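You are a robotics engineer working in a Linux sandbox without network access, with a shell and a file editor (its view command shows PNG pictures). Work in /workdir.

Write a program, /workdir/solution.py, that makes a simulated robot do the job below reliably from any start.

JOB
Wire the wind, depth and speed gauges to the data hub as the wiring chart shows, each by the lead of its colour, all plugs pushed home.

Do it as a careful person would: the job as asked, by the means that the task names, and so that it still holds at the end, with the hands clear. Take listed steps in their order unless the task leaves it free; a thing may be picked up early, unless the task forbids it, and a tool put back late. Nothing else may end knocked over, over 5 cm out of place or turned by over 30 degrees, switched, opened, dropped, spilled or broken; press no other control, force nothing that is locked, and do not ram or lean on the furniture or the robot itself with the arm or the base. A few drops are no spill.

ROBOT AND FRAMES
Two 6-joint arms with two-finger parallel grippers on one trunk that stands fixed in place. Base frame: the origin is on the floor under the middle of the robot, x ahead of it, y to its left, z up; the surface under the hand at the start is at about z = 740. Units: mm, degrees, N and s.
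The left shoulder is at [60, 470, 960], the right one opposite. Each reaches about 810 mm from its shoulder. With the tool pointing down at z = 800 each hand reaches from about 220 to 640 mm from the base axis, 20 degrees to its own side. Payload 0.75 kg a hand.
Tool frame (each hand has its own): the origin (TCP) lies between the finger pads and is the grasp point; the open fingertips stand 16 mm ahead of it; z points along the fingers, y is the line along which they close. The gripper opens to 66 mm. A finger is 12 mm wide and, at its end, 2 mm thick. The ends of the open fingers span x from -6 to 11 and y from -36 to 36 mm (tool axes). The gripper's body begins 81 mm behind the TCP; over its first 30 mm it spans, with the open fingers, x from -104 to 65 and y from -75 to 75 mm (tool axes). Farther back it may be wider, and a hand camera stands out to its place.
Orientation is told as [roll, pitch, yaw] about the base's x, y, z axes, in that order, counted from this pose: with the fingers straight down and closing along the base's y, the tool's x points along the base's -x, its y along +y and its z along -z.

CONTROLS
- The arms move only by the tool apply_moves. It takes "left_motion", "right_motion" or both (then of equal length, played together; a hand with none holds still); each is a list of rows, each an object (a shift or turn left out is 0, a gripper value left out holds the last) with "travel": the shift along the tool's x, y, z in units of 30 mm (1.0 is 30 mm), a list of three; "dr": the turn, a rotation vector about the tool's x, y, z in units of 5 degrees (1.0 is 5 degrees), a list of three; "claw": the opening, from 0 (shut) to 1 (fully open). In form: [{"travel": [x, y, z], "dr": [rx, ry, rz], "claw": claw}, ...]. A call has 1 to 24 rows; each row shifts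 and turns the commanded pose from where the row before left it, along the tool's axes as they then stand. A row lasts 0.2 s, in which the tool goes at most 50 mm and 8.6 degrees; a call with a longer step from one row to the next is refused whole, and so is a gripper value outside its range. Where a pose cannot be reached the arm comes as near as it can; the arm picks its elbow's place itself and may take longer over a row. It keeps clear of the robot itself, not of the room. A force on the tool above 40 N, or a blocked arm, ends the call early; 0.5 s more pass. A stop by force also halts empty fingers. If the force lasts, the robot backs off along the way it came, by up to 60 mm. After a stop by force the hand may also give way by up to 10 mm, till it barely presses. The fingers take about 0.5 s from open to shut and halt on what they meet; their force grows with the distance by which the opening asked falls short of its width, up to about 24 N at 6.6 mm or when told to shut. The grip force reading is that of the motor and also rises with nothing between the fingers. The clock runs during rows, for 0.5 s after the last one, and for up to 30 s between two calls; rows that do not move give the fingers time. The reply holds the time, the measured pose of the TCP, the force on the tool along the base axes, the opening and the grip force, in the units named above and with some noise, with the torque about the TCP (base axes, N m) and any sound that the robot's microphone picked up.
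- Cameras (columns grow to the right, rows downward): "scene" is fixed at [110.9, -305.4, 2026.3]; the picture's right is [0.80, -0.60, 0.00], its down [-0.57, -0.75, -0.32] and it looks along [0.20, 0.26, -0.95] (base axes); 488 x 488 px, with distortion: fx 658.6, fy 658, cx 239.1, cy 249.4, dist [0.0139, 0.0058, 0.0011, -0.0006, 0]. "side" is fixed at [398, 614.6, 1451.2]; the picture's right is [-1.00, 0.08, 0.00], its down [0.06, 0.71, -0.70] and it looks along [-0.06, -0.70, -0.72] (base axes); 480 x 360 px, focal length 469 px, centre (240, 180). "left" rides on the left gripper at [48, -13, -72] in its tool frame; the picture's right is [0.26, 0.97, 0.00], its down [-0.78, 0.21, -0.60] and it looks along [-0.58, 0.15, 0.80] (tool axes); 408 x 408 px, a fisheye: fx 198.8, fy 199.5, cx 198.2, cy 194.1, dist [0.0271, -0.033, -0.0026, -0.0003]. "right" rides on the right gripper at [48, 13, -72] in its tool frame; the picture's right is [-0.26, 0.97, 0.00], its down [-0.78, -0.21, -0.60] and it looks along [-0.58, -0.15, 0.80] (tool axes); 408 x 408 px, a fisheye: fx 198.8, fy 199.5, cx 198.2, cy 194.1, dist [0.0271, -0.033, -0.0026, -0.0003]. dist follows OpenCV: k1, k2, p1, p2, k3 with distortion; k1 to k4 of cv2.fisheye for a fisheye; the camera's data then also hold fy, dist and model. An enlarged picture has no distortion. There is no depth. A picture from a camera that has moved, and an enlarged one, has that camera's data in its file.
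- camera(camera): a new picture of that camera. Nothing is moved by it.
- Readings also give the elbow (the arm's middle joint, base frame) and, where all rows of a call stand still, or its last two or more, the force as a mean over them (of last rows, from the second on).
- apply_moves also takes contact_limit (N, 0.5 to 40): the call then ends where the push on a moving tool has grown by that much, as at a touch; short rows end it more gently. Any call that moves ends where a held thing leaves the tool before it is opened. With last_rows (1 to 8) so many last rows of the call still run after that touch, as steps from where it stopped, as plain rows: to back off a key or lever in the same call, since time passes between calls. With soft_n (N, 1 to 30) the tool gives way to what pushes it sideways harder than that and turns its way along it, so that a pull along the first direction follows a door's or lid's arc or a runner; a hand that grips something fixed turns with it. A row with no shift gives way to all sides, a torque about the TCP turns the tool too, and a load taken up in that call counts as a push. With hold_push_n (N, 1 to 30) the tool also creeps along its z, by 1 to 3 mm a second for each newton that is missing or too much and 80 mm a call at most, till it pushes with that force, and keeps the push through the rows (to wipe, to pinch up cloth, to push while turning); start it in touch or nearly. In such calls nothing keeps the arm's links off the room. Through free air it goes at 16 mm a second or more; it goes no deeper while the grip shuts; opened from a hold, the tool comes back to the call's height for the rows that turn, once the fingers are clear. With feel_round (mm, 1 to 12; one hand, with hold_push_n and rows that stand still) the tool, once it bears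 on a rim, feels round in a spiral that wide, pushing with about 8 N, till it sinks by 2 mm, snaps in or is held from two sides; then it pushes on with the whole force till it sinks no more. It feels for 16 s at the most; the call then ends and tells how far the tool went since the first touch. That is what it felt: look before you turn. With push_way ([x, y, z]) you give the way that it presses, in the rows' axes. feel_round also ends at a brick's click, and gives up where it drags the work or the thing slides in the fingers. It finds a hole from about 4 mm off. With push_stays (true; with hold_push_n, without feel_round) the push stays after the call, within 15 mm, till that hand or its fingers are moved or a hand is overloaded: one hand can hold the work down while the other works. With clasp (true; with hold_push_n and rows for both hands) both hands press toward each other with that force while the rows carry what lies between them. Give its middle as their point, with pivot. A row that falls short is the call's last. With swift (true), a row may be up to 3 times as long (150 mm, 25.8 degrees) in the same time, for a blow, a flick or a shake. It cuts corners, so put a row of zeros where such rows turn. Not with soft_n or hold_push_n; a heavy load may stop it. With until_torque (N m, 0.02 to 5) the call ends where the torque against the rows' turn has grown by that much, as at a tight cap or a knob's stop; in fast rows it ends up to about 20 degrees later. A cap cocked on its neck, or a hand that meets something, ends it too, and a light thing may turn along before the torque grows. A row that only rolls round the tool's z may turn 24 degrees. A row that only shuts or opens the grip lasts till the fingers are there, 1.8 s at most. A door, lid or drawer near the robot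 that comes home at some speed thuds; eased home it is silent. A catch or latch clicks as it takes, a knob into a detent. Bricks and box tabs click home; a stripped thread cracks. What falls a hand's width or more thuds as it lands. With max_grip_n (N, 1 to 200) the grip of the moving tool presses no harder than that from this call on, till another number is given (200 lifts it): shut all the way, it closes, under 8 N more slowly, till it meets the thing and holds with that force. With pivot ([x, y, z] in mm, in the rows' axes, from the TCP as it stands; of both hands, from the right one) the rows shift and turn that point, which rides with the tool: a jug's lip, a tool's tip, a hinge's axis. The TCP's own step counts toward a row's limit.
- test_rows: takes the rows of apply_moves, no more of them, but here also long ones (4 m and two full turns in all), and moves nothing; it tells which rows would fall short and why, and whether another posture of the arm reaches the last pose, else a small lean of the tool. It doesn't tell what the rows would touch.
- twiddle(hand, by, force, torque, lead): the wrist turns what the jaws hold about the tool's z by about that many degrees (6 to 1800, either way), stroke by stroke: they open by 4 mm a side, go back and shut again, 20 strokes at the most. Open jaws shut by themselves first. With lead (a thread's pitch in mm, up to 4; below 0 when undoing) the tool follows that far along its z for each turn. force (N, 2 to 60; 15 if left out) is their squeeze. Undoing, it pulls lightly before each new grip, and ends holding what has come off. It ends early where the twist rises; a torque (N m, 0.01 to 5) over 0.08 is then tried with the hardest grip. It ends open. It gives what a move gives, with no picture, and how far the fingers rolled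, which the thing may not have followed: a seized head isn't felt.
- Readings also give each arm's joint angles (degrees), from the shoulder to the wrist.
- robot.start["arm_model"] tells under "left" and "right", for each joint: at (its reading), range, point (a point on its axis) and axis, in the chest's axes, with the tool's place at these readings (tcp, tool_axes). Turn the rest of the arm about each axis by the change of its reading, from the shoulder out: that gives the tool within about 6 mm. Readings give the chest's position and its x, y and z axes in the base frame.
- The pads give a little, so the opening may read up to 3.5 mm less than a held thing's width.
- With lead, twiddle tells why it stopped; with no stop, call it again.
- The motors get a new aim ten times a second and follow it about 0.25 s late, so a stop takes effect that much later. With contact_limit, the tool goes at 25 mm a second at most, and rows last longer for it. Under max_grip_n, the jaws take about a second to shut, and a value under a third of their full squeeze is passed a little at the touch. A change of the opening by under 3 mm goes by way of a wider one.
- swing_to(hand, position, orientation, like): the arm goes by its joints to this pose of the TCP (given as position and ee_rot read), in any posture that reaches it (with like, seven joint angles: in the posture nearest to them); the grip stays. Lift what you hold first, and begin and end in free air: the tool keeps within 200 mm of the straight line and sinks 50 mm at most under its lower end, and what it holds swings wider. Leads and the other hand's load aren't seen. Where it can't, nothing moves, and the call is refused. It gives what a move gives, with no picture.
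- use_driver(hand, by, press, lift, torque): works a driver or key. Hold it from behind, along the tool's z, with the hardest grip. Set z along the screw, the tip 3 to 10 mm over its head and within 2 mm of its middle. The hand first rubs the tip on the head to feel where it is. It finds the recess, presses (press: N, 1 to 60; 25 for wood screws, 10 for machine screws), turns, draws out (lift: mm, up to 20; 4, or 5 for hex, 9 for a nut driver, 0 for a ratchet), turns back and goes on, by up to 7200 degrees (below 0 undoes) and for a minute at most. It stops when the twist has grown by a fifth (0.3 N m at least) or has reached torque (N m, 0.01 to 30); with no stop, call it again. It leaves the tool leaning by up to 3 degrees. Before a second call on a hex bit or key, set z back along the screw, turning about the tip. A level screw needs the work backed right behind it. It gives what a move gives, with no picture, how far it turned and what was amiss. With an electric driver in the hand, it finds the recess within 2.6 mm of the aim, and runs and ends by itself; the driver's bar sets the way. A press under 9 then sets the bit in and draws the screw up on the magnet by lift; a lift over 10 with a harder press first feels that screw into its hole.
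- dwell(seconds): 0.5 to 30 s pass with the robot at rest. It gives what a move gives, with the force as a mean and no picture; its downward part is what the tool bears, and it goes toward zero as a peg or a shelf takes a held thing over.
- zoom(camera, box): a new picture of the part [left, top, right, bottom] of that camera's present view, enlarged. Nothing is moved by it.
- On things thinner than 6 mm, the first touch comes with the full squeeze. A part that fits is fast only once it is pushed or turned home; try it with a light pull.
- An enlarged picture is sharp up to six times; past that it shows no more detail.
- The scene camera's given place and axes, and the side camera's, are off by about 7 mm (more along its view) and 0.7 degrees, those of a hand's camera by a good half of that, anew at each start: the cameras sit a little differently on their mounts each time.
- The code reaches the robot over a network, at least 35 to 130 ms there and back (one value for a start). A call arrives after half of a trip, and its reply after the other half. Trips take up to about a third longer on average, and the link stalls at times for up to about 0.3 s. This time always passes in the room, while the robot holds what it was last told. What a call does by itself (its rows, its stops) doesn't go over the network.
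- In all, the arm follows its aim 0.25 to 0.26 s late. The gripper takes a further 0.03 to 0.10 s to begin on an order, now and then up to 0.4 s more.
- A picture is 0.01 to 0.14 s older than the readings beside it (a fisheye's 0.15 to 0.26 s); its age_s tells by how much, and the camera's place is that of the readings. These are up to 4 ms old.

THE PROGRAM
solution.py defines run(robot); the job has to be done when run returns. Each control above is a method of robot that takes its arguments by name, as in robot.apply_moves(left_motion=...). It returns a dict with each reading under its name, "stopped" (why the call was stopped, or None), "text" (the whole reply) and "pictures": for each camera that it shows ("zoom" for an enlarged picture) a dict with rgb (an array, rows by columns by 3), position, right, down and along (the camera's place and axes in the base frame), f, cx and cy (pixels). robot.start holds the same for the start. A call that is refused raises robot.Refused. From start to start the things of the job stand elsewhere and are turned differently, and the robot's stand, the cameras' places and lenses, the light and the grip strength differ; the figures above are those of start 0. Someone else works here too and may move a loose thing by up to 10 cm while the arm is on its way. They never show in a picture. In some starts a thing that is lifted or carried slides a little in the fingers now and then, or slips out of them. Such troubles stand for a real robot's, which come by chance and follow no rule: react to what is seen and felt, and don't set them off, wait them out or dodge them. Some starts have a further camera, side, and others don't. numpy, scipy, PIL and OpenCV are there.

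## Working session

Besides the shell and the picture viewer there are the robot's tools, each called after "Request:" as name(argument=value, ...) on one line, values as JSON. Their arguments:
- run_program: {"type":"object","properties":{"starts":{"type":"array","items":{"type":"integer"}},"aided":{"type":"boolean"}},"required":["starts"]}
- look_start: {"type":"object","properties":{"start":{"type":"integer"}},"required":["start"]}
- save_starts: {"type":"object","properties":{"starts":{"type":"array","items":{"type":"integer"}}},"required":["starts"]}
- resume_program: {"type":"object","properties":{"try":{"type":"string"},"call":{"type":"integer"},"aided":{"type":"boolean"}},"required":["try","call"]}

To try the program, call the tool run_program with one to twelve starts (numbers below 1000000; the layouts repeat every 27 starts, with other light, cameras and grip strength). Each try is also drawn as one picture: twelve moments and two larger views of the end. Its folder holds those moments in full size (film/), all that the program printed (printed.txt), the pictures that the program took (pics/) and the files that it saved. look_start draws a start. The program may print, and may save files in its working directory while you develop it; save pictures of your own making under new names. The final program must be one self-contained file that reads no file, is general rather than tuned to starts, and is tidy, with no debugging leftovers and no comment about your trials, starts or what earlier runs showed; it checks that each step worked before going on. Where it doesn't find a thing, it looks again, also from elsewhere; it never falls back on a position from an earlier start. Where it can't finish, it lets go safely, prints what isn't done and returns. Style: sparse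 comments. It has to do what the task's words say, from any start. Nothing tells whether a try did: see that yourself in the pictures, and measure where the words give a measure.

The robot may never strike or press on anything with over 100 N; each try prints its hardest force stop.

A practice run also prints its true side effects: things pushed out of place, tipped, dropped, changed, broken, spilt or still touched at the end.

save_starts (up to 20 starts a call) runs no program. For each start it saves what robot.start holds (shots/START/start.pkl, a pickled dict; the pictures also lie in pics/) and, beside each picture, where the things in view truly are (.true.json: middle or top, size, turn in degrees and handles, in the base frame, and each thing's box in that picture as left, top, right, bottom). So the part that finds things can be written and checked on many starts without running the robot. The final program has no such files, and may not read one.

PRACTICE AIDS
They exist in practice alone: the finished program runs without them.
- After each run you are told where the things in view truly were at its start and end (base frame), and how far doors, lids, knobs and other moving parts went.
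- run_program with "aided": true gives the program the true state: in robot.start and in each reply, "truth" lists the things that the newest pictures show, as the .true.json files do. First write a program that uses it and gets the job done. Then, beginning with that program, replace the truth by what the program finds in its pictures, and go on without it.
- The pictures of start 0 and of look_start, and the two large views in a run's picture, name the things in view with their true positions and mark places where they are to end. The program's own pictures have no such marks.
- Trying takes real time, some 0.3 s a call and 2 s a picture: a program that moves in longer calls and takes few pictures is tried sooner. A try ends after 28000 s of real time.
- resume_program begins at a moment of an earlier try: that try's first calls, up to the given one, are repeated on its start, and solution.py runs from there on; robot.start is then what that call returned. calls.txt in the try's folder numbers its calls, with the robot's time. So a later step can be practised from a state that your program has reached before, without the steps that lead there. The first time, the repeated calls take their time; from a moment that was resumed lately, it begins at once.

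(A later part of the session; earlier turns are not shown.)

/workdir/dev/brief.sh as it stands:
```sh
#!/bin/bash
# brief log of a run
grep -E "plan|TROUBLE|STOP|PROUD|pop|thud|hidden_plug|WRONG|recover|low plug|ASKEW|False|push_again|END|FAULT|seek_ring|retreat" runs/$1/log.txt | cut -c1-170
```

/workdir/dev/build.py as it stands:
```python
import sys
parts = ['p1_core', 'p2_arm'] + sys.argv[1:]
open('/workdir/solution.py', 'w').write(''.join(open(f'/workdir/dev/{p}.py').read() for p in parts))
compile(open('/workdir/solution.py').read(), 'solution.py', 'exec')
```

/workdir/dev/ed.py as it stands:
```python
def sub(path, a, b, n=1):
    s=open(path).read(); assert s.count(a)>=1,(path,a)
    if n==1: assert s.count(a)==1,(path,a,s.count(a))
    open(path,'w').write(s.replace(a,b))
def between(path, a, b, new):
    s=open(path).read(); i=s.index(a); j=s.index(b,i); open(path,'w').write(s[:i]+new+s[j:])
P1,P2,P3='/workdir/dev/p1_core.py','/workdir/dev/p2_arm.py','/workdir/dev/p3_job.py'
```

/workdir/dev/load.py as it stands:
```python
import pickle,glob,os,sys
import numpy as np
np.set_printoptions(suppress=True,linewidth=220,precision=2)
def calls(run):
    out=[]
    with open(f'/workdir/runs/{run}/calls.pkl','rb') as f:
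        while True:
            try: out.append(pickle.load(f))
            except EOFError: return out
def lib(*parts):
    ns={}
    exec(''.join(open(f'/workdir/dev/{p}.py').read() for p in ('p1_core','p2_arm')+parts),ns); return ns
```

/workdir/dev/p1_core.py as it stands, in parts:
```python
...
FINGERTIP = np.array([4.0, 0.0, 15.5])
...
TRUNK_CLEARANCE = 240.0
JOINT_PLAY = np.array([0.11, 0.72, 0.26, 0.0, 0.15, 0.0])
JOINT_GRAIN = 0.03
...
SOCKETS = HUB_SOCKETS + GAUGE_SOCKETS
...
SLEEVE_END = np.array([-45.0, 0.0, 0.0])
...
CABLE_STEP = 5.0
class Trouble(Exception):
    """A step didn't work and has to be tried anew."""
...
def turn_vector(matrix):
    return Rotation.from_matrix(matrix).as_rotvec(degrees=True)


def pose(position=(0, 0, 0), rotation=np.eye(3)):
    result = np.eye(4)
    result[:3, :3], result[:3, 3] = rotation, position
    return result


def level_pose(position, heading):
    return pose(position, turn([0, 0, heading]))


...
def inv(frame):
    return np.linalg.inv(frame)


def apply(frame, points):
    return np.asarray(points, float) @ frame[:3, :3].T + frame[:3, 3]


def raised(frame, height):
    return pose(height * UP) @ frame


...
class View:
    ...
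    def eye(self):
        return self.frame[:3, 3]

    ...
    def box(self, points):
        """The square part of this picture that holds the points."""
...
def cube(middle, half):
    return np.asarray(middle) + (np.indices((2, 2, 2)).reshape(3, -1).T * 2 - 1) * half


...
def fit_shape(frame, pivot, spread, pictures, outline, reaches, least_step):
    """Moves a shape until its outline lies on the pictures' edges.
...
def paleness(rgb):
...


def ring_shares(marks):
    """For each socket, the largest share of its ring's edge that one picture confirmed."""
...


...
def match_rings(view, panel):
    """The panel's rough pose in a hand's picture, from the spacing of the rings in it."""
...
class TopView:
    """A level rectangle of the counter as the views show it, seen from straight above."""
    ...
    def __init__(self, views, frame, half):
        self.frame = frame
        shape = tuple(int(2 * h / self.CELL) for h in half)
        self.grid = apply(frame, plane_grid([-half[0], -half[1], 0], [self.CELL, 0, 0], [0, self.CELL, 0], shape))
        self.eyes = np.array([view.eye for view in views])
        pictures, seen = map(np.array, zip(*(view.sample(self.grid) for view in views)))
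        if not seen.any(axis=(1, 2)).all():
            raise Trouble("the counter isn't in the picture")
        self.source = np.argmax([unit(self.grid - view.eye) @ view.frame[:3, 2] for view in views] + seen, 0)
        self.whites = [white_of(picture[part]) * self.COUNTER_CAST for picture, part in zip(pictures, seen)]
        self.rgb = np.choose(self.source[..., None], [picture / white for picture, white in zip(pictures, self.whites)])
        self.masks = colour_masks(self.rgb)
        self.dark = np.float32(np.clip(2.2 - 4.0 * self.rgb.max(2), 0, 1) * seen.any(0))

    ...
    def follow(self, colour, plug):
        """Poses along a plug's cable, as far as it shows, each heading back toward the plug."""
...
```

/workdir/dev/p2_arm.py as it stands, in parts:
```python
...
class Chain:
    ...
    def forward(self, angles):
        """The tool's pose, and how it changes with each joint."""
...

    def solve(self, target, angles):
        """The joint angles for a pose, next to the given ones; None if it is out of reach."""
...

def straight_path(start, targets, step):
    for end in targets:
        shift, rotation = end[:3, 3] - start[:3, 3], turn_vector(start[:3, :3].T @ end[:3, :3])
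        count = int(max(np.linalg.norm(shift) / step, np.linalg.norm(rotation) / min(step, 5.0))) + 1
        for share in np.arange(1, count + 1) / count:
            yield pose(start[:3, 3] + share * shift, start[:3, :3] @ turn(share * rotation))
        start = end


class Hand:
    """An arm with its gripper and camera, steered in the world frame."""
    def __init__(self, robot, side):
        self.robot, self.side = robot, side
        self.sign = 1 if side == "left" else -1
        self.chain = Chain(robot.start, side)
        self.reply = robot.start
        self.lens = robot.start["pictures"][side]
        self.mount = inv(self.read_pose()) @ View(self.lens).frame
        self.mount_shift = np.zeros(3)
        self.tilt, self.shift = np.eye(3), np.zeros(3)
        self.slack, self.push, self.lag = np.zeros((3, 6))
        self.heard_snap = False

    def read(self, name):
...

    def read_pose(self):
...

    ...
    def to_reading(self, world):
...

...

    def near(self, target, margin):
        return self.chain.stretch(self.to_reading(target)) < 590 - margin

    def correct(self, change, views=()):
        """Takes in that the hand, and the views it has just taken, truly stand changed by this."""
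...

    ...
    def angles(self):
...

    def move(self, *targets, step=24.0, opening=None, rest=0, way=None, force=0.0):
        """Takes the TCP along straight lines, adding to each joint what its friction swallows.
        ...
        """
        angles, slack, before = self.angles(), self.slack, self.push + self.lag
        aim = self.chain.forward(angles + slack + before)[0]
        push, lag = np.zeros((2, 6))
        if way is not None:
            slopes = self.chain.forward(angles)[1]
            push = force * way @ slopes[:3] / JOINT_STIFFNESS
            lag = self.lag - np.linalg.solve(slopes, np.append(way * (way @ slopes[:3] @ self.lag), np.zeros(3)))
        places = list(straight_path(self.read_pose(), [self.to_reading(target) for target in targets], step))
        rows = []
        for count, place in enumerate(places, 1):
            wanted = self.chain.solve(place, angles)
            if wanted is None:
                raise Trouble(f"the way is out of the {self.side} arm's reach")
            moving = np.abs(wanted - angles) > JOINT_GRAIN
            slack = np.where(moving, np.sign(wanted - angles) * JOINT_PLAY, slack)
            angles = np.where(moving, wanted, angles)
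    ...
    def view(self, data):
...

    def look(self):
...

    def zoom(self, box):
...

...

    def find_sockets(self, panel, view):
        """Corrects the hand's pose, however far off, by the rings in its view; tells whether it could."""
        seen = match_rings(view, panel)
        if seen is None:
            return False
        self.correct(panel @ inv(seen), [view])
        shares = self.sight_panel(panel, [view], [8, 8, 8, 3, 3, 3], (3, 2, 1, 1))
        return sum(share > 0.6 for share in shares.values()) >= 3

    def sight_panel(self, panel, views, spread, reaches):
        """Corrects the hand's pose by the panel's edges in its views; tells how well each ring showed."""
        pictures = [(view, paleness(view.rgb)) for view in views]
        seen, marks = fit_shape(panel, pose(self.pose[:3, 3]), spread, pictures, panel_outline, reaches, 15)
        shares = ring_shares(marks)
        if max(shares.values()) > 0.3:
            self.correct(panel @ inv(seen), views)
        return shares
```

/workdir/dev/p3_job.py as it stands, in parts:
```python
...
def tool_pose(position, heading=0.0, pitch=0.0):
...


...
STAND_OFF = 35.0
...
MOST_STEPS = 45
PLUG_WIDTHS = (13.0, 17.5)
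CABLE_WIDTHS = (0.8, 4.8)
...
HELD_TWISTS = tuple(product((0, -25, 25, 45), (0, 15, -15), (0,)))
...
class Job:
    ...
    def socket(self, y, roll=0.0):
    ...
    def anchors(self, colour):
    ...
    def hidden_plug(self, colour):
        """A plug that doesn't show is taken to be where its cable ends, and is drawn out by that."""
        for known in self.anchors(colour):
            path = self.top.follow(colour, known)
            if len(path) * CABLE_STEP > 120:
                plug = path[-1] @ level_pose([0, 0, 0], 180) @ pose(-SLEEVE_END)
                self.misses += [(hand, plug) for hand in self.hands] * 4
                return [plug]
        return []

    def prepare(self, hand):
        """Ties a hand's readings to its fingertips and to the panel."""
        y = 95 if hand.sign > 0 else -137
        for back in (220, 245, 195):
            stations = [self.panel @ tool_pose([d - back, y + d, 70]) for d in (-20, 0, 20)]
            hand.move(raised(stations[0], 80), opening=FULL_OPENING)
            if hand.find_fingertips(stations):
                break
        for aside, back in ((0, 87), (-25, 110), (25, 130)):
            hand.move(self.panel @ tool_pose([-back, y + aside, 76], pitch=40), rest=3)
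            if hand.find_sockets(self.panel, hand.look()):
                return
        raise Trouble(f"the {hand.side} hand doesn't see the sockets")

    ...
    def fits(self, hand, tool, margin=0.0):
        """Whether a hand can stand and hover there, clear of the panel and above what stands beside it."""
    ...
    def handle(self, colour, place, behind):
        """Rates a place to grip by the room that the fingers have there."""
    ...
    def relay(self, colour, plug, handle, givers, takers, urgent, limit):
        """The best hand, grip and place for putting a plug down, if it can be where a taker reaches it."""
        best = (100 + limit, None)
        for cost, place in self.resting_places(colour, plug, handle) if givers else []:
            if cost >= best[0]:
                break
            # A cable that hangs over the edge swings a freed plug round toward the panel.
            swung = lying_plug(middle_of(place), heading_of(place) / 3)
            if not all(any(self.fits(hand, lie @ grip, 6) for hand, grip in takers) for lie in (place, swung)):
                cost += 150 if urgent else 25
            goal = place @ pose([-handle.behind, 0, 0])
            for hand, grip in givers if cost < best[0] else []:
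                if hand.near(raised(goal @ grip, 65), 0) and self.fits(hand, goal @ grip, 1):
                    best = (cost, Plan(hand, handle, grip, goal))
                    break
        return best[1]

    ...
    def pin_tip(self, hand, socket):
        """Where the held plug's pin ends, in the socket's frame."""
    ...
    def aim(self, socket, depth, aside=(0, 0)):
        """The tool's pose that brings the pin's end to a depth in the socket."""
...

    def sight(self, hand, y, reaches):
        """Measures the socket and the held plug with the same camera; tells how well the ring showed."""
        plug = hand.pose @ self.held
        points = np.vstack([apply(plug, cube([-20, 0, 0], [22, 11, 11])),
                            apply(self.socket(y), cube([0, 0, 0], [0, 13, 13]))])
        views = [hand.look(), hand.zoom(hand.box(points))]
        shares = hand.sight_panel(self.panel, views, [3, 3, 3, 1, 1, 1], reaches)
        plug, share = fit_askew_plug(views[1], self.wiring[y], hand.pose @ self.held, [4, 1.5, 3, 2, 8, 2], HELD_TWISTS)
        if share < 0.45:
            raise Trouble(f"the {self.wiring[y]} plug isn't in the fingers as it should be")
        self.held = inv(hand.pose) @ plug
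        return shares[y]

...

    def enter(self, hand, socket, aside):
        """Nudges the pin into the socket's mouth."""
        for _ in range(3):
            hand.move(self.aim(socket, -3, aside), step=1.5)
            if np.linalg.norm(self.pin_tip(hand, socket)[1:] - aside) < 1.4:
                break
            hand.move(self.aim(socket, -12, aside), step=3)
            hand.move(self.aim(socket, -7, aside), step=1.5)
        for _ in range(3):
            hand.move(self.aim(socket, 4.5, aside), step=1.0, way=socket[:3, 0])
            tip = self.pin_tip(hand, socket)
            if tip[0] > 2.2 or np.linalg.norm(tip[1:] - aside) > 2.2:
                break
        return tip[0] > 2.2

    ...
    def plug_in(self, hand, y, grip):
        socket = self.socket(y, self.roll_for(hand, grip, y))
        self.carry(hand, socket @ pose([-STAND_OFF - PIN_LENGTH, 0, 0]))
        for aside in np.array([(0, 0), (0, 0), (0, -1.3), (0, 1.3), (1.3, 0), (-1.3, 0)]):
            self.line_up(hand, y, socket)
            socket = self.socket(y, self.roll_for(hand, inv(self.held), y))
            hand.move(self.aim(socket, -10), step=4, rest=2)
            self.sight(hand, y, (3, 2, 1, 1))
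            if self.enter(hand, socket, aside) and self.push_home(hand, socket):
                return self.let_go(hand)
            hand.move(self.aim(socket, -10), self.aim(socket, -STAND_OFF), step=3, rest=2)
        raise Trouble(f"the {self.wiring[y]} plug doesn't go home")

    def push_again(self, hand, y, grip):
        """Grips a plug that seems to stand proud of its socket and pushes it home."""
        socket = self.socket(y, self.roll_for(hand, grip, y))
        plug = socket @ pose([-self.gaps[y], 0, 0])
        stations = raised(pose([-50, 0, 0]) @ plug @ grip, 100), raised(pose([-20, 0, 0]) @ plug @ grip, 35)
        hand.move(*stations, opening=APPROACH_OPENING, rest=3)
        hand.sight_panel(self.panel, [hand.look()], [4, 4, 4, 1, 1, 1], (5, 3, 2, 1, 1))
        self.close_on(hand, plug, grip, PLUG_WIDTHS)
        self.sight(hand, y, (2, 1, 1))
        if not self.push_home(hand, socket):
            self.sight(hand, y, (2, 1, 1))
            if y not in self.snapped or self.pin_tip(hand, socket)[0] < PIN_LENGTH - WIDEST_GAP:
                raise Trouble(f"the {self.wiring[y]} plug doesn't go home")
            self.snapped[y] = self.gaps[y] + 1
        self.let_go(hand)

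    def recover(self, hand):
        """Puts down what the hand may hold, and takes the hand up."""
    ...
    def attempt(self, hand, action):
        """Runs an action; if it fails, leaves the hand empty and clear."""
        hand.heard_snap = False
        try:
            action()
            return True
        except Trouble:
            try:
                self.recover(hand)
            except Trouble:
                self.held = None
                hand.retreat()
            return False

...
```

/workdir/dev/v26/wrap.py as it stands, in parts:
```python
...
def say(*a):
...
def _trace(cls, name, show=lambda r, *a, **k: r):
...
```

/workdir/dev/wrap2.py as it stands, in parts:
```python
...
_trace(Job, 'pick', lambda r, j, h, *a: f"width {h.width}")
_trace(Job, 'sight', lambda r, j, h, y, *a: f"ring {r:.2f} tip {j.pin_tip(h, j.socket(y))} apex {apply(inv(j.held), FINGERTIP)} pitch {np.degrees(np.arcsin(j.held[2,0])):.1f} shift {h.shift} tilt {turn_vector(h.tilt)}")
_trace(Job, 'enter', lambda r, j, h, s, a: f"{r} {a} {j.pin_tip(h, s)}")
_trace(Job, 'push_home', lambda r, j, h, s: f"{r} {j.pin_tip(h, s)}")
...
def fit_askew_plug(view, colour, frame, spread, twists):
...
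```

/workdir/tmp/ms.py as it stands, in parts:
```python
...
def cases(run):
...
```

```bash
cd /workdir && mkdir -p dev/v32 && cp dev/p[123]_*.py dev/v32/ && python3 - <<'E'
import sys; sys.path.insert(0,'dev')
from ed import *
# wide turns
sub(P2,'''

def straight_path(start, targets, step):''','''
    def stations(self, angles, targets):
        """The targets, with stations before each wide turn that take the wrist round the way its joint allows."""
        start = self.forward(angles)[0]
        for end in targets:
            if np.linalg.norm(turn_vector(start[:3, :3].T @ end[:3, :3])) > 135:
                first, last = self.solve(start, angles), self.solve(end, self.home)
                for share in () if first is None or last is None else (1 / 3, 2 / 3):
                    rotation = self.forward(first + share * (last - first))[0][:3, :3]
                    yield pose((start + share * (end - start))[:3, 3], rotation)
            yield (start := end)


def straight_path(start, targets, step):''')
sub(P2,'''        places = list(straight_path(self.read_pose(), [self.to_reading(target) for target in targets], step))''',
'''        stations = self.chain.stations(angles, map(self.to_reading, targets))
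        places = list(straight_path(self.read_pose(), stations, step))''')
sub(P2,'''    def near(self, target, margin):''','''    def wrist(self, target):
        return self.chain.solve(self.to_reading(target), self.chain.home)[-1]

    def near(self, target, margin):''')
sub(P3,'''                if hand.near(raised(goal @ grip, 65), 0) and self.fits(hand, goal @ grip, 1):
''','''                if (hand.near(raised(goal @ grip, 65), 0) and self.fits(hand, goal @ grip, 1)
                        and abs(hand.wrist(goal @ grip) - hand.wrist(handle.pose @ grip)) < 170):
''')
# trusted calibration, ring search
sub(P2,'''        self.tilt, self.shift = np.eye(3), np.zeros(3)
''','''        self.tilt, self.shift = self.trusted = np.eye(3), np.zeros(3)
''')
s=open(P2).read(); i=s.index('    def find_sockets(self, panel, view):')
open(P2,'w').write(s[:i]+'''    def find_sockets(self, panel, view):
        """Corrects the hand's pose, however far off, by the rings in its view; tells whether it could."""
        seen = match_rings(view, panel)
        if seen is None:
            return False
        self.correct(panel @ inv(seen), [view])
        shares = self.sight_panel(panel, [view], (3, 2, 1, 1), [8, 8, 8, 3, 3, 3])
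        self.trusted = self.tilt, self.shift
        return sum(share > 0.6 for share in shares.values()) >= 3

    def fit_panel(self, guess, views, reaches, spread=SIGHT_SPREAD):
        """The panel's pose in the hand's views, and how well each ring showed."""
        pictures = [(view, paleness(view.rgb)) for view in views]
        seen, marks = fit_shape(guess, pose(self.pose[:3, 3]), spread, pictures, panel_outline, reaches, 15)
        return seen, ring_shares(marks)

    def sight_panel(self, panel, views, reaches, spread=SIGHT_SPREAD):
        """Corrects the hand's pose a little by the panel's edges in its views; tells how well each ring showed."""
        seen, shares = self.fit_panel(panel, views, reaches, spread)
        if max(shares.values()) > 0.3:
            self.correct(panel @ inv(seen), views)
        return shares

    def sight_ring(self, panel, views, y):
        """Corrects the hand's pose by one socket's ring, sought round its place; tells whether it showed."""
        best, needed = None, 0.35
        for up, aside in product((0, 5, -5), (0, 5, -5, 10, -10)):
            if needed < 0.85:
                seen, shares = self.fit_panel(panel @ pose([0, aside, up]), views, (6, 4, 2, 1, 1))
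                if shares[y] > needed:
                    best, needed = seen, shares[y] + 0.15
        if best is not None:
            self.correct(panel @ inv(best), views)
        return best is not None
''')
sub(P1,'''JOINT_PLAY =''','''SIGHT_SPREAD = (3, 3, 3, 1, 1, 1)
JOINT_PLAY =''')
between(P3,'''    def sight(self, hand, y, reaches):''','''    def enter(self, hand, socket, aside):''','''    def sight(self, hand, y):
        """Measures the held plug in pictures that also show its socket, and returns them."""
        plug = hand.pose @ self.held
        points = np.vstack([apply(plug, cube([-20, 0, 0], [22, 11, 11])),
                            apply(self.socket(y), cube([0, 0, 0], [0, 13, 13]))])
        views = [hand.look(), hand.zoom(hand.box(points))]
        plug, share = fit_askew_plug(views[1], self.wiring[y], plug, [4, 1.5, 3, 2, 8, 2], HELD_TWISTS)
        if share < 0.45:
            raise Trouble(f"the {self.wiring[y]} plug isn't in the fingers as it should be")
        self.held = inv(hand.pose) @ plug
        return views

    def seek_ring(self, hand, y, socket):
        """Shifts the plug about before the panel until the socket's ring shows between the fingers."""
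        shift = hand.shift
        for up, aside in product((0, 8, -8), (0, 12, -12)):
            hand.shift = shift + self.panel[:3, :3] @ [0, aside, up]
            hand.move(self.aim(socket, -STAND_OFF), step=6, rest=2)
            if hand.sight_ring(self.panel, self.sight(hand, y), y):
                return
        raise Trouble("the socket isn't clearly to be seen")

    def line_up(self, hand, y, socket):
        """Holds the plug straight before its socket, with the ring in sight."""
        for _ in range(4):
            if not hand.sight_ring(self.panel, self.sight(hand, y), y):
                self.seek_ring(hand, y, socket)
            if np.linalg.norm(turn_vector((inv(hand.pose) @ self.aim(socket, 0))[:3, :3])) < 5:
                return
            hand.move(self.aim(socket, -STAND_OFF), step=6, rest=2)
        raise Trouble("the plug doesn't come straight before its socket")

''')
sub(P3,'''            self.sight(hand, y, (3, 2, 1, 1))''','''            hand.sight_panel(self.panel, self.sight(hand, y), (3, 2, 1, 1))''')
sub(P3,'''hand.sight_panel(self.panel, [hand.look()], [4, 4, 4, 1, 1, 1], (5, 3, 2, 1, 1))''','''hand.sight_panel(self.panel, [hand.look()], (5, 3, 2, 1, 1), [4, 4, 4, 1, 1, 1])''')
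sub(P3,'''self.sight(hand, y, (2, 1, 1))''','''hand.sight_panel(self.panel, self.sight(hand, y), (2, 1, 1))''',n=2)
sub(P3,'''        except Trouble:
            try:
                self.recover(hand)''','''        except Trouble:
            hand.tilt, hand.shift = hand.trusted
            try:
                self.recover(hand)''')
sub(P3,'PLUG_WIDTHS = (13.0, 17.5)','PLUG_WIDTHS = (13.0, 18.5)')
# hidden plug
sub(P1,'''        self.frame = frame
        shape =''','''        self.views, self.frame, self.half = views, frame, half
        shape =''')
between(P3,'''        for known in self.anchors(colour):
            path = self.top.follow(colour, known)''','''    def prepare(self, hand):''','''        tops = [self.top] + [TopView([view], self.top.frame, self.top.half) for view in self.top.views]
        path = max((top.follow(colour, anchor) for top in tops for anchor in self.anchors(colour)), key=len, default=[])
        if len(path) * CABLE_STEP < 120:
            return []
        plug = path[-1] @ level_pose([0, 0, 0], 180) @ pose(-SLEEVE_END)
        self.misses += [(hand, plug) for hand in self.hands] * 4
        return [plug]

''')
W='/workdir/dev/wrap2.py'
between(W,'''_trace(Job, 'sight',''','''_trace(Job, 'enter',''','''def _sr(h, y, share):
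    j = _STATE['job']
    return f"ring {share:.2f} tip {j.pin_tip(h, j.socket(y))} apex {apply(inv(j.held), FINGERTIP)} pitch {np.degrees(np.arcsin(j.held[2,0])):.1f} shift {h.shift} tilt {turn_vector(h.tilt)}"
_si0 = Job.sight
def _si(j, h, y):
    _STATE['y'] = y
    try: return _si0(j, h, y)
    except Trouble as e: say('sight TROUBLE', e); raise
Job.sight = _si
_fq0 = Hand.fit_panel
def _fq(h, *a):
    _STATE['mute'] = bool(_STATE.get('tries'))
    r = _fq0(h, *a); _STATE['mute'] = False
    if _STATE.get('tries') is not None: _STATE['tries'].append(r[1][_STATE['y']])
    return r
Hand.fit_panel = _fq
_sg0 = Hand.sight_ring
def _sg(h, p, v, y):
    _STATE['tries'] = t = []
    r = _sg0(h, p, v, y); _STATE['tries'] = None
    say('sight', _sr(h, y, max(t)), f"MULTI first {t[0]:.2f} n {len(t)}" if len(t) > 1 else '')
    return r
Hand.sight_ring = _sg
_sp0 = Hand.sight_panel
def _sp(h, *a):
    r = _sp0(h, *a)
    if len(a[1]) == 2: say('sight', _sr(h, _STATE['y'], r[_STATE['y']]))
    return r
Hand.sight_panel = _sp
''')
E
cat > tmp/ms2.py <<'E'
import sys; sys.path.insert(0,'tmp')
from ms import *
import glob
# all recorded stand-off sights: how does the new search compare with the single fit?
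n_multi=0; N=0
for run in [r[5:] for r in sorted(glob.glob('runs/029*')+glob.glob('runs/032*'))]:
    k=0
    for n,share,tip,h,panel,views in cases(run):
        if tip[0]>-20: continue
        if share<0.35:
            k+=1
            if k>14: continue
        s0=h.shift.copy(); N+=1
        if share>0.7: continue
        ok=h.sight_ring(panel,views,min(SOCKETS,key=lambda y:abs(y-apply(inv(panel),h.pose[:3,3])[1])))
        print(run[4:],n,h.side,share,s0,'->',ok,h.shift if ok else '')
print(N)
E
python3 tmp/ms2.py
```

```text
start22 238 right 0.34 [ 5.6 10.2 -1.6] -> False 
start25 95 left 0.66 [-23.2 -19.7  -0.3] -> True [-23.41 -19.77  -0.65]
start0 68 right 0.12 [ 4.  18.4 -1.9] -> True [ 2.97  3.17 -1.4 ]
start0 71 right 0.14 [ 4.  18.4 -1.9] -> False 
start0 74 right 0.05 [ 4.  28.4 -1.9] -> False 
start0 77 right 0.66 [ 3.   2.9 -1.1] -> True [ 3.16  2.84 -1.17]
start126 339 left 0.17 [-24.7 -32.3   5.2] -> False 
start126 342 left 0.16 [-24.7 -32.3   5.2] -> False 
start126 345 left 0.08 [-24.8 -22.3   5.2] -> True [-24.42 -16.59   3.07]
start126 348 left 0.0 [-24.6 -42.3   5.2] -> False 
start126 351 left 0.09 [-24.7 -32.3  13.2] -> False 
start126 354 left 0.14 [-24.8 -22.3  13.2] -> True [-26.71 -15.66   3.13]
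start126 357 left 0.08 [-24.6 -42.3  13.2] -> False 
start126 360 left 0.11 [-24.7 -32.3  -2.8] -> False 
start126 363 left 0.09 [-24.8 -22.3  -2.8] -> True [-23.9  -16.34   2.71]
start126 366 left 0.08 [-24.6 -42.3  -2.8] -> False 
start126 405 left 0.08 [-24.7 -32.3   5.2] -> False 
start126 408 left 0.11 [-24.7 -32.3   5.2] -> False 
start126 411 left 0.14 [-24.8 -22.3   5.2] -> True [-24.23 -16.78   2.51]
start126 414 left 0.08 [-24.6 -42.3   5.2] -> False 
start126 609 left 0.7 [-24.7 -16.9   2.8] -> True [-24.47 -16.88   2.11]
start162 108 right 0.16 [-1.8 20.7  3.5] -> True [-1.64  5.83  0.77]
start162 111 right 0.14 [-1.8 20.7  3.5] -> True [-1.58  5.99  1.35]
start162 114 right 0.06 [-1.9 30.7  3.5] -> False 
start162 117 right 0.62 [-1.9  5.7  0.9] -> True [-1.52  5.4   0.78]
start20 221 right 0.06 [-4.4 -2.4 -4.8] -> True [ -1.17 -13.44  -2.81]
start20 224 right 0.05 [-4.4 -2.4 -4.8] -> True [ -0.94 -13.52  -3.11]
start20 227 right 0.0 [-4.3  7.6 -4.8] -> False 
start207 145 right 0.12 [-0.8 -9.2 -1.6] -> False 
start207 148 right 0.12 [-0.8 -9.2 -1.6] -> False 
start207 151 right 0.0 [-1.   0.8 -1.6] -> False 
start207 154 right 0.64 [ -0.1 -20.3  -3.6] -> True [  0.21 -20.35  -3.72]
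start207 202 left 0.12 [-14.5 -25.7   0.7] -> True [ -9.8  -21.38   2.31]
start207 205 left 0.09 [-14.5 -25.7   0.7] -> True [ -9.67 -20.95   2.29]
start248 287 right 0.16 [ 1.5 19.4  2.4] -> True [ 3.06  5.82 -1.81]
start248 290 right 0.14 [ 1.5 19.4  2.4] -> False 
start248 293 right 0.02 [ 1.4 29.4  2.4] -> False 
start248 296 right 0.59 [ 2.5  5.7 -1.8] -> True [ 2.69  5.6  -2.01]
start248 646 left 0.67 [-0.7 13.3 -1. ] -> True [-0.71 13.39 -0.63]
start8 86 right 0.12 [ 9.4 24.7 -5. ] -> False 
start8 89 right 0.14 [10.4 25.2 -6.7] -> False 
start8 92 right 0.03 [ 9.4 34.7 -5. ] -> False 
start8 95 right 0.12 [ 9.3 14.7 -5. ] -> True [ 2.81 11.34 -5.97]
start8 98 right 0.2 [ 9.4 24.7  3. ] -> True [ 4.76 11.69 -6.42]
start8 101 right 0.06 [ 9.4 34.7  3. ] -> False 
start8 104 right 0.11 [ 9.3 14.7  3. ] -> True [ 4.89 11.6  -5.58]
start8 107 right 0.17 [  8.6  25.5 -13.8] -> True [ 0.02  9.44 -4.74]
start8 110 right 0.06 [  9.4  34.7 -13. ] -> False 
start8 113 right 0.17 [  9.3  14.7 -13. ] -> True [ 5.52 11.21 -9.13]
start8 133 right 0.09 [11.4 24.5 -4.3] -> False 
start8 136 right 0.11 [12.9 25.7 -7.6] -> False 
start8 139 right 0.08 [11.5 34.5 -4.3] -> False 
start8 142 right 0.2 [ 8.3 13.4 -5.6] -> True [ 1.9   9.43 -3.92]
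start9 69 right 0.59 [-7.7 11.9 -1.8] -> True [-7.69 11.85 -1.87]
start9 198 left 0.09 [-5.7 18.8 -0.8] -> True [-3.19  7.   -2.14]
start9 201 left 0.06 [-5.7 18.8 -0.8] -> True [-3.01  7.06 -2.1 ]
start9 204 left 0.06 [-5.7 28.8 -0.8] -> False 
150
```

```bash
cd /workdir && python3 dev/build.py p3_job wrap wrap2 && sed -i 's/seek_ring|/seek_ring|MULTI|/' dev/brief.sh && (timeout 600 python3 dev/replay.py 032_start9; tail -5 tmp/rp/032_start9/log.txt | cut -c1-200); python3 - <<'E'
import sys; sys.path.insert(0,'dev')
from load import *
L=lib('p3_job'); globals().update(L)
c=calls('032_start0'); start=pickle.load(open('runs/032_start0/start.pkl','rb'))
class R:
    class Refused(Exception): pass
    def apply_moves(s,**k):
        s.rows=getattr(s,'rows',[])+list(k.values())[0]; raise KeyError
R.start=start
h=Hand(R(),'right'); h.reply=c[366][2]; print(h.reply['right_joint angles'],h.reply['right_ee_rot'])
a=h.angles(); T=tool_pose([330,-470,1020])
for p in straight_path(h.read_pose(),h.chain.stations(a,[raised(h.pose,60),T]),24):
    a=h.chain.solve(p,a); print(p[:3,3].round(),p[:3,2].round(2),a.round()) if np.random.rand()<.25 else 0
E
python3 dev/build.py p3_job wrap wrap2 faults
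```

```text
replay ends at 204 apply_moves
calls 147 troubles 1
[144  232] pick width 14.7
[147  236]    low plug share 0.04
[147  236] sight TROUBLE the yellow plug isn't in the fingers as it should be
[147  236] plug_in TROUBLE the yellow plug isn't in the fingers as it should be
[147  236] END
[56.3, 46.3, 0.0, 54.5, 2.1, 77.1, -120.2] [-2.8, -0.8, 176.1]
[362. -39. 936.] [-0.01  0.05 -1.  ] [  54.   35.   62.    2.   81. -107.]
[360. -65. 941.] [-0.    0.05 -1.  ] [ 53.  30.  70.   2.  78. -99.]
[359. -78. 944.] [-0.    0.04 -1.  ] [ 52.  27.  73.   2.  77. -95.]
[358. -91. 946.] [-0.    0.04 -1.  ] [ 51.  25.  77.   2.  76. -91.]
[ 355. -131.  954.] [ 0.    0.04 -1.  ] [ 48.  19.  85.   1.  74. -79.]
[ 353. -157.  959.] [ 0.    0.03 -1.  ] [ 46.  15.  90.   1.  74. -71.]
[ 348. -222.  972.] [ 0.01  0.03 -1.  ] [ 40.   5. 101.   1.  73. -53.]
[ 347. -235.  974.] [ 0.01  0.03 -1.  ] [ 39.   4. 102.   1.  73. -49.]
[ 343. -287.  984.] [ 0.01  0.02 -1.  ] [ 32.  -3. 108.   1.  74. -36.]
[ 342. -313.  990.] [ 0.01  0.02 -1.  ] [ 29.  -6. 110.   1.  75. -30.]
[ 341. -326.  992.] [ 0.01  0.01 -1.  ] [ 27.  -7. 111.   1.  75. -27.]
```

Request:
run_program(starts=[0,8,207,126,220,177,203,235])

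```text
start 0: the program ran to its end; ended at 613 s after 391 calls; force stops 0; side effects: none; picture: runs/033_start0/film.png
truly, at the start (base frame, mm): yellow lead middle [297.0, 165.0, 744.0]; yellow plug middle [406.0, 237.0, 748.0], turned -74.0 degrees; yellow plug middle [409.0, 141.0, 748.0], turned -77.0 degrees; red lead middle [295.0, 62.0, 744.0]; red plug middle [407.0, 59.0, 748.0], turned -118.0 degrees; red plug middle [386.0, -33.0, 748.0], turned -118.0 degrees; blue lead middle [332.0, -235.0, 743.0]; blue plug middle [412.0, -157.0, 748.0], turned -58.0 degrees; blue plug middle [462.0, -238.0, 748.0], turned -58.0 degrees; scrap tray middle [320.0, 335.0, 752.0], turned -90.0 degrees; new filter element middle [500.0, 328.0, 776.0], turned -90.0 degrees; red t-shirt middle [365.0, -409.0, 767.0], its own corners (two of the hem, then the upper outer ends) [[393.0, -422.0, 746.0], [404.0, -399.0, 746.0], [354.0, -317.0, 745.0], [458.0, -485.0, 745.0]], the middle of its top edge [351.0, -453.0, 745.0], 25% lying open; washing basket middle [488.0, -398.0, 765.0], turned -90.0 degrees; yellow t-shirt middle [593.0, -392.0, 778.0], its own corners (two of the hem, then the upper outer ends) [[610.0, -370.0, 745.0], [602.0, -421.0, 746.0], [630.0, -474.0, 745.0], [543.0, -344.0, 745.0]], the middle of its top edge [596.0, -421.0, 811.0], 18% lying open
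truly, at the end (base frame, mm): yellow lead middle [418.0, 28.0, 781.0]; yellow plug middle [508.0, 107.0, 782.0], turned -88.0 degrees; yellow plug middle [507.0, -84.0, 782.0], turned -92.0 degrees; red lead middle [418.0, -81.0, 777.0]; red plug middle [507.0, -3.0, 782.0], turned -90.0 degrees; red plug middle [507.0, -185.0, 782.0], turned -90.0 degrees; blue lead middle [414.0, 114.0, 764.0]; blue plug middle [508.0, 52.0, 782.0], turned -90.0 degrees; blue plug middle [508.0, 190.0, 782.0], turned -90.0 degrees; tee bolt middle [419.0, 557.0, 807.0], turned -140.0 degrees; clogged filter element middle [305.0, 535.0, 776.0], turned -90.0 degrees; red t-shirt middle [367.0, -423.0, 767.0], its own corners (two of the hem, then the upper outer ends) [[395.0, -436.0, 746.0], [405.0, -412.0, 746.0], [353.0, -331.0, 745.0], [462.0, -496.0, 745.0]], the middle of its top edge [354.0, -467.0, 745.0], 25% lying open; scrap tray middle [320.0, 335.0, 752.0], turned -90.0 degrees; washing basket middle [489.0, -409.0, 765.0], turned -88.0 degrees; new filter element middle [500.0, 328.0, 776.0], turned -90.0 degrees; filter lid middle [520.0, 662.0, 776.0], turned -90.0 degrees
calls 391 troubles 1

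start 8: the program ran to its end; ended at 599 s after 370 calls; force stops 0; side effects: none; picture: runs/033_start8/film.png
truly, at the start (base frame, mm): yellow lead middle [347.0, 100.0, 743.0]; yellow plug middle [460.0, 148.0, 748.0], turned -90.0 degrees; yellow plug middle [460.0, 52.0, 748.0], turned -90.0 degrees; red lead middle [294.0, 60.0, 744.0]; red plug middle [411.0, 97.0, 748.0], turned -96.0 degrees; red plug middle [402.0, 1.0, 748.0], turned -95.0 degrees; blue lead middle [269.0, -269.0, 743.0]; blue plug middle [348.0, -174.0, 748.0], turned -63.0 degrees; blue plug middle [392.0, -259.0, 748.0], turned -63.0 degrees; scrap tray middle [320.0, 285.0, 752.0], turned -90.0 degrees; new filter element middle [500.0, 278.0, 776.0], turned -90.0 degrees; red t-shirt middle [365.0, -459.0, 767.0], its own corners (two of the hem, then the upper outer ends) [[393.0, -472.0, 746.0], [404.0, -449.0, 746.0], [354.0, -367.0, 745.0], [458.0, -535.0, 745.0]], the middle of its top edge [351.0, -503.0, 745.0], 25% lying open
truly, at the end (base frame, mm): yellow lead middle [405.0, -39.0, 760.0]; yellow plug middle [507.0, 57.0, 782.0], turned -90.0 degrees; yellow plug middle [508.0, -135.0, 782.0], turned -90.0 degrees; red lead middle [404.0, -143.0, 760.0]; red plug middle [508.0, -53.0, 782.0], turned -90.0 degrees; red plug middle [508.0, -235.0, 782.0], turned -90.0 degrees; blue lead middle [399.0, 68.0, 760.0]; blue plug middle [508.0, 140.0, 782.0], turned -89.0 degrees; blue plug middle [507.0, 2.0, 781.0], turned -89.0 degrees; tee bolt middle [419.0, 507.0, 807.0], turned -140.0 degrees; clogged filter element middle [305.0, 485.0, 776.0], turned -90.0 degrees; red t-shirt middle [365.0, -459.0, 767.0], its own corners (two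 of the hem, then the upper outer ends) [[393.0, -472.0, 746.0], [404.0, -449.0, 746.0], [354.0, -367.0, 745.0], [458.0, -535.0, 745.0]], the middle of its top edge [351.0, -503.0, 745.0], 25% lying open; washing basket middle [488.0, -448.0, 765.0], turned -90.0 degrees; scrap tray middle [320.0, 285.0, 752.0], turned -90.0 degrees; filter lid middle [520.0, 612.0, 776.0], turned -90.0 degrees; new filter element middle [500.0, 278.0, 776.0], turned -90.0 degrees
calls 370 troubles 1

start 207: the program ran to its end; ended at 854 s after 653 calls; force stops 1, the hardest at 40 N; side effects: none; picture: runs/033_start207/film.png
truly, at the start (base frame, mm): yellow lead middle [311.0, 229.0, 743.0]; yellow plug middle [442.0, 229.0, 748.0], turned -123.0 degrees; yellow plug middle [389.0, 149.0, 748.0], turned -123.0 degrees; red lead middle [306.0, -48.0, 743.0]; red plug middle [388.0, 43.0, 748.0], turned -65.0 degrees; red plug middle [429.0, -44.0, 748.0], turned -65.0 degrees; blue lead middle [299.0, -131.0, 745.0]; blue plug middle [416.0, -92.0, 748.0], turned -93.0 degrees; blue plug middle [408.0, -187.0, 748.0], turned -96.0 degrees; red t-shirt middle [365.0, -409.0, 767.0], its own corners (two of the hem, then the upper outer ends) [[393.0, -422.0, 746.0], [404.0, -399.0, 746.0], [354.0, -317.0, 745.0], [458.0, -484.0, 745.0]], the middle of its top edge [351.0, -452.0, 745.0], 25% lying open; scrap tray middle [320.0, 335.0, 752.0], turned -90.0 degrees; washing basket middle [488.0, -398.0, 765.0], turned -90.0 degrees; new filter element middle [500.0, 328.0, 776.0], turned -90.0 degrees; yellow t-shirt middle [593.0, -391.0, 778.0], its own corners (two of the hem, then the upper outer ends) [[610.0, -369.0, 745.0], [602.0, -421.0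, 746.0], [630.0, -474.0, 745.0], [543.0, -344.0, 745.0]], the middle of its top edge [596.0, -421.0, 811.0], 18% lying open
truly, at the end (base frame, mm): yellow lead middle [441.0, 0.0, 774.0]; yellow plug middle [507.0, 108.0, 782.0], turned -90.0 degrees; yellow plug middle [508.0, -85.0, 782.0], turned -89.0 degrees; red lead middle [403.0, -95.0, 759.0]; red plug middle [508.0, -3.0, 781.0], turned -89.0 degrees; red plug middle [508.0, -185.0, 781.0], turned -90.0 degrees; blue lead middle [400.0, 122.0, 760.0]; blue plug middle [508.0, 190.0, 782.0], turned -90.0 degrees; blue plug middle [508.0, 52.0, 782.0], turned -89.0 degrees; tee bolt middle [419.0, 558.0, 807.0], turned -140.0 degrees; clogged filter element middle [305.0, 535.0, 776.0], turned -90.0 degrees; red t-shirt middle [365.0, -409.0, 767.0], its own corners (two of the hem, then the upper outer ends) [[393.0, -422.0, 746.0], [404.0, -399.0, 746.0], [354.0, -317.0, 745.0], [458.0, -484.0, 745.0]], the middle of its top edge [351.0, -452.0, 745.0], 25% lying open; washing basket middle [488.0, -398.0, 765.0], turned -90.0 degrees; scrap tray middle [320.0, 335.0, 752.0], turned -90.0 degrees; new filter element middle [500.0, 328.0, 776.0], turned -90.0 degrees; filter lid middle [520.0, 662.0, 776.0], turned -90.0 degrees
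calls 653 troubles 0

start 126: the program ran to its end; ended at 853 s after 639 calls; force stops 1, the hardest at 40 N; side effects: none; picture: runs/033_start126/film.png
truly, at the start (base frame, mm): yellow lead middle [311.0, 229.0, 743.0]; yellow plug middle [442.0, 229.0, 748.0], turned -123.0 degrees; yellow plug middle [389.0, 149.0, 748.0], turned -123.0 degrees; red lead middle [306.0, -49.0, 743.0]; red plug middle [388.0, 43.0, 748.0], turned -65.0 degrees; red plug middle [429.0, -44.0, 748.0], turned -65.0 degrees; blue lead middle [299.0, -131.0, 745.0]; blue plug middle [416.0, -92.0, 748.0], turned -93.0 degrees; blue plug middle [408.0, -188.0, 748.0], turned -96.0 degrees; scrap tray middle [320.0, 335.0, 752.0], turned -90.0 degrees; new filter element middle [500.0, 328.0, 776.0], turned -90.0 degrees; red t-shirt middle [365.0, -409.0, 767.0], its own corners (two of the hem, then the upper outer ends) [[393.0, -422.0, 746.0], [404.0, -399.0, 746.0], [354.0, -317.0, 745.0], [458.0, -485.0, 745.0]], the middle of its top edge [351.0, -453.0, 745.0], 25% lying open; washing basket middle [488.0, -398.0, 765.0], turned -90.0 degrees; wiring chart middle [719.0, 12.0, 873.0], turned -89.0 degrees
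truly, at the end (base frame, mm): yellow lead middle [437.0, -2.0, 773.0]; yellow plug middle [507.0, 107.0, 783.0], turned -88.0 degrees; yellow plug middle [508.0, -85.0, 782.0], turned -90.0 degrees; red lead middle [403.0, -93.0, 760.0]; red plug middle [508.0, -3.0, 782.0], turned -89.0 degrees; red plug middle [508.0, -185.0, 782.0], turned -91.0 degrees; blue lead middle [399.0, 122.0, 760.0]; blue plug middle [508.0, 190.0, 781.0], turned -89.0 degrees; blue plug middle [508.0, 52.0, 782.0], turned -90.0 degrees; tee bolt middle [419.0, 557.0, 807.0], turned -140.0 degrees; clogged filter element middle [305.0, 535.0, 776.0], turned -90.0 degrees; red t-shirt middle [365.0, -409.0, 767.0], its own corners (two of the hem, then the upper outer ends) [[393.0, -422.0, 746.0], [404.0, -399.0, 746.0], [354.0, -317.0, 745.0], [458.0, -485.0, 745.0]], the middle of its top edge [351.0, -453.0, 745.0], 25% lying open; washing basket middle [488.0, -398.0, 765.0], turned -90.0 degrees; scrap tray middle [320.0, 335.0, 752.0], turned -90.0 degrees; new filter element middle [500.0, 328.0, 776.0], turned -90.0 degrees; filter lid middle [520.0, 662.0, 776.0], turned -90.0 degrees
calls 639 troubles 1

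start 220: the program ran to its end; ended at 869 s after 654 calls; force stops 0; side effects: none; picture: runs/033_start220/film.png
truly, at the start (base frame, mm): yellow lead middle [322.0, 268.0, 743.0]; yellow plug middle [446.0, 279.0, 748.0], turned -109.0 degrees; yellow plug middle [415.0, 188.0, 748.0], turned -109.0 degrees; red lead middle [320.0, 107.0, 743.0]; red plug middle [438.0, 142.0, 748.0], turned -96.0 degrees; red plug middle [427.0, 47.0, 748.0], turned -96.0 degrees; blue lead middle [277.0, -89.0, 743.0]; blue plug middle [388.0, -36.0, 748.0], turned -88.0 degrees; blue plug middle [392.0, -132.0, 748.0], turned -88.0 degrees; new filter element middle [500.0, 378.0, 776.0], turned -90.0 degrees; scrap tray middle [320.0, 385.0, 752.0], turned -90.0 degrees; wiring chart middle [721.0, 57.0, 873.0], turned -89.0 degrees; red t-shirt middle [365.0, -359.0, 767.0], its own corners (two of the hem, then the upper outer ends) [[393.0, -372.0, 746.0], [404.0, -349.0, 746.0], [354.0, -267.0, 745.0], [458.0, -435.0, 745.0]], the middle of its top edge [351.0, -403.0, 745.0], 25% lying open; tee bolt middle [419.0, 607.0, 807.0], turned -140.0 degrees
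truly, at the end (base frame, mm): yellow lead middle [405.0, 58.0, 759.0]; yellow plug middle [507.0, 157.0, 782.0], turned -90.0 degrees; yellow plug middle [508.0, -35.0, 781.0], turned -90.0 degrees; red lead middle [403.0, -45.0, 758.0]; red plug middle [507.0, 47.0, 781.0], turned -88.0 degrees; red plug middle [508.0, -135.0, 781.0], turned -91.0 degrees; blue lead middle [415.0, 171.0, 765.0]; blue plug middle [508.0, 102.0, 782.0], turned -90.0 degrees; blue plug middle [507.0, 240.0, 782.0], turned -89.0 degrees; tee bolt middle [419.0, 607.0, 807.0], turned -140.0 degrees; clogged filter element middle [305.0, 585.0, 776.0], turned -90.0 degrees; red t-shirt middle [365.0, -359.0, 767.0], its own corners (two of the hem, then the upper outer ends) [[393.0, -372.0, 746.0], [404.0, -349.0, 746.0], [354.0, -267.0, 745.0], [458.0, -435.0, 745.0]], the middle of its top edge [351.0, -403.0, 745.0], 25% lying open; scrap tray middle [320.0, 385.0, 752.0], turned -90.0 degrees; new filter element middle [500.0, 378.0, 776.0], turned -90.0 degrees; washing basket middle [488.0, -348.0, 765.0], turned -90.0 degrees; yellow t-shirt middle [593.0, -342.0, 778.0], its own corners (two of the hem, then the upper outer ends) [[610.0, -320.0, 745.0], [602.0, -371.0, 746.0], [630.0, -424.0, 745.0], [543.0, -294.0, 745.0]], the middle of its top edge [596.0, -371.0, 811.0], 18% lying open
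calls 654 troubles 1

start 177: the program ran to its end; ended at 776 s after 572 calls; force stops 0; side effects: none; picture: runs/033_start177/film.png
truly, at the start (base frame, mm): yellow lead middle [301.0, 51.0, 743.0]; yellow plug middle [381.0, 144.0, 748.0], turned -64.0 degrees; yellow plug middle [423.0, 58.0, 748.0], turned -64.0 degrees; red lead middle [341.0, -84.0, 743.0]; red plug middle [449.0, -24.0, 748.0], turned -84.0 degrees; red plug middle [459.0, -120.0, 748.0], turned -84.0 degrees; blue lead middle [285.0, -191.0, 743.0]; blue plug middle [406.0, -168.0, 748.0], turned -102.0 degrees; blue plug middle [386.0, -262.0, 748.0], turned -102.0 degrees; scrap tray middle [320.0, 285.0, 752.0], turned -90.0 degrees; new filter element middle [500.0, 278.0, 776.0], turned -90.0 degrees; tee bolt middle [419.0, 507.0, 807.0], turned -140.0 degrees; clogged filter element middle [305.0, 485.0, 776.0], turned -90.0 degrees; red t-shirt middle [365.0, -459.0, 767.0], its own corners (two of the hem, then the upper outer ends) [[393.0, -472.0, 746.0], [404.0, -449.0, 746.0], [354.0, -367.0, 745.0], [458.0, -535.0, 745.0]], the middle of its top edge [351.0, -503.0, 745.0], 25% lying open
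truly, at the end (base frame, mm): yellow lead middle [405.0, -39.0, 760.0]; yellow plug middle [508.0, 57.0, 782.0], turned -90.0 degrees; yellow plug middle [508.0, -135.0, 782.0], turned -90.0 degrees; red lead middle [404.0, -142.0, 760.0]; red plug middle [508.0, -52.0, 782.0], turned -90.0 degrees; red plug middle [508.0, -234.0, 782.0], turned -91.0 degrees; blue lead middle [399.0, 70.0, 760.0]; blue plug middle [508.0, 140.0, 782.0], turned -90.0 degrees; blue plug middle [507.0, 2.0, 782.0], turned -90.0 degrees; tee bolt middle [419.0, 507.0, 807.0], turned -140.0 degrees; clogged filter element middle [305.0, 485.0, 776.0], turned -90.0 degrees; red t-shirt middle [365.0, -459.0, 767.0], its own corners (two of the hem, then the upper outer ends) [[393.0, -472.0, 746.0], [404.0, -449.0, 746.0], [354.0, -367.0, 745.0], [458.0, -535.0, 745.0]], the middle of its top edge [351.0, -503.0, 745.0], 25% lying open; washing basket middle [488.0, -448.0, 765.0], turned -90.0 degrees; scrap tray middle [320.0, 285.0, 752.0], turned -90.0 degrees; filter lid middle [520.0, 612.0, 776.0], turned -90.0 degrees; new filter element middle [500.0, 278.0, 776.0], turned -90.0 degrees
calls 572 troubles 1

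start 203: the program ran to its end; ended at 871 s after 665 calls; force stops 0; side effects: none; picture: runs/033_start203/film.png
truly, at the start (base frame, mm): yellow lead middle [300.0, 192.0, 743.0]; yellow plug middle [419.0, 222.0, 748.0], turned -99.0 degrees; yellow plug middle [404.0, 127.0, 748.0], turned -99.0 degrees; red lead middle [292.0, 28.0, 743.0]; red plug middle [412.0, 56.0, 748.0], turned -100.0 degrees; red plug middle [395.0, -39.0, 748.0], turned -100.0 degrees; blue lead middle [266.0, -185.0, 743.0]; blue plug middle [351.0, -97.0, 748.0], turned -67.0 degrees; blue plug middle [388.0, -185.0, 748.0], turned -67.0 degrees; red t-shirt middle [365.0, -409.0, 767.0], its own corners (two of the hem, then the upper outer ends) [[393.0, -422.0, 746.0], [404.0, -399.0, 746.0], [354.0, -317.0, 745.0], [458.0, -485.0, 745.0]], the middle of its top edge [351.0, -453.0, 745.0], 25% lying open; washing basket middle [488.0, -398.0, 765.0], turned -90.0 degrees; scrap tray middle [320.0, 335.0, 752.0], turned -90.0 degrees; new filter element middle [500.0, 328.0, 776.0], turned -90.0 degrees; yellow t-shirt middle [593.0, -392.0, 778.0], its own corners (two of the hem, then the upper outer ends) [[610.0, -370.0, 745.0], [602.0, -421.0, 746.0], [630.0, -474.0, 745.0], [543.0, -344.0, 745.0]], the middle of its top edge [596.0, -421.0, 811.0], 18% lying open
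truly, at the end (base frame, mm): yellow lead middle [405.0, 13.0, 761.0]; yellow plug middle [508.0, 108.0, 782.0], turned -90.0 degrees; yellow plug middle [508.0, -84.0, 782.0], turned -91.0 degrees; red lead middle [404.0, -95.0, 759.0]; red plug middle [508.0, -3.0, 781.0], turned -90.0 degrees; red plug middle [508.0, -185.0, 782.0], turned -90.0 degrees; blue lead middle [399.0, 118.0, 759.0]; blue plug middle [508.0, 190.0, 781.0], turned -89.0 degrees; blue plug middle [508.0, 52.0, 782.0], turned -89.0 degrees; tee bolt middle [419.0, 557.0, 807.0], turned -140.0 degrees; clogged filter element middle [305.0, 535.0, 776.0], turned -90.0 degrees; red t-shirt middle [365.0, -409.0, 767.0], its own corners (two of the hem, then the upper outer ends) [[393.0, -422.0, 746.0], [404.0, -399.0, 746.0], [354.0, -317.0, 745.0], [458.0, -485.0, 745.0]], the middle of its top edge [351.0, -453.0, 745.0], 25% lying open; scrap tray middle [320.0, 335.0, 752.0], turned -90.0 degrees; washing basket middle [488.0, -398.0, 765.0], turned -90.0 degrees; new filter element middle [500.0, 328.0, 776.0], turned -90.0 degrees; filter lid middle [520.0, 662.0, 776.0], turned -90.0 degrees
calls 665 troubles 1

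start 235: the program ran to its end; ended at 812 s after 621 calls; force stops 0; side effects: none; picture: runs/033_start235/film.png
truly, at the start (base frame, mm): yellow lead middle [350.0, 117.0, 743.0]; yellow plug middle [456.0, 179.0, 748.0], turned -83.0 degrees; yellow plug middle [468.0, 84.0, 748.0], turned -83.0 degrees; red lead middle [332.0, -37.0, 743.0]; red plug middle [428.0, 39.0, 748.0], turned -75.0 degrees; red plug middle [454.0, -54.0, 748.0], turned -75.0 degrees; blue lead middle [253.0, -53.0, 744.0]; blue plug middle [371.0, -23.0, 748.0], turned -97.0 degrees; blue plug middle [358.0, -117.0, 748.0], turned -99.0 degrees; new filter element middle [500.0, 328.0, 776.0], turned -90.0 degrees; scrap tray middle [320.0, 335.0, 752.0], turned -90.0 degrees; red t-shirt middle [365.0, -409.0, 767.0], its own corners (two of the hem, then the upper outer ends) [[393.0, -422.0, 746.0], [404.0, -399.0, 746.0], [354.0, -317.0, 745.0], [458.0, -485.0, 745.0]], the middle of its top edge [351.0, -453.0, 745.0], 25% lying open; tee bolt middle [419.0, 557.0, 807.0], turned -140.0 degrees; clogged filter element middle [305.0, 535.0, 776.0], turned -90.0 degrees; washing basket middle [488.0, -398.0, 765.0], turned -90.0 degrees
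truly, at the end (base frame, mm): yellow lead middle [404.0, 12.0, 759.0]; yellow plug middle [508.0, 107.0, 782.0], turned -89.0 degrees; yellow plug middle [507.0, -85.0, 781.0], turned -91.0 degrees; red lead middle [403.0, -93.0, 759.0]; red plug middle [508.0, -2.0, 781.0], turned -90.0 degrees; red plug middle [507.0, -185.0, 782.0], turned -89.0 degrees; blue lead middle [400.0, 119.0, 759.0]; blue plug middle [508.0, 190.0, 781.0], turned -89.0 degrees; blue plug middle [508.0, 53.0, 782.0], turned -91.0 degrees; tee bolt middle [419.0, 557.0, 807.0], turned -140.0 degrees; clogged filter element middle [305.0, 535.0, 776.0], turned -90.0 degrees; red t-shirt middle [365.0, -409.0, 767.0], its own corners (two of the hem, then the upper outer ends) [[393.0, -422.0, 746.0], [404.0, -399.0, 746.0], [354.0, -317.0, 745.0], [458.0, -485.0, 745.0]], the middle of its top edge [351.0, -453.0, 745.0], 25% lying open; scrap tray middle [320.0, 335.0, 752.0], turned -90.0 degrees; washing basket middle [488.0, -398.0, 765.0], turned -90.0 degrees; new filter element middle [500.0, 328.0, 776.0], turned -90.0 degrees; filter lid middle [520.0, 662.0, 776.0], turned -90.0 degrees
calls 621 troubles 1
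```

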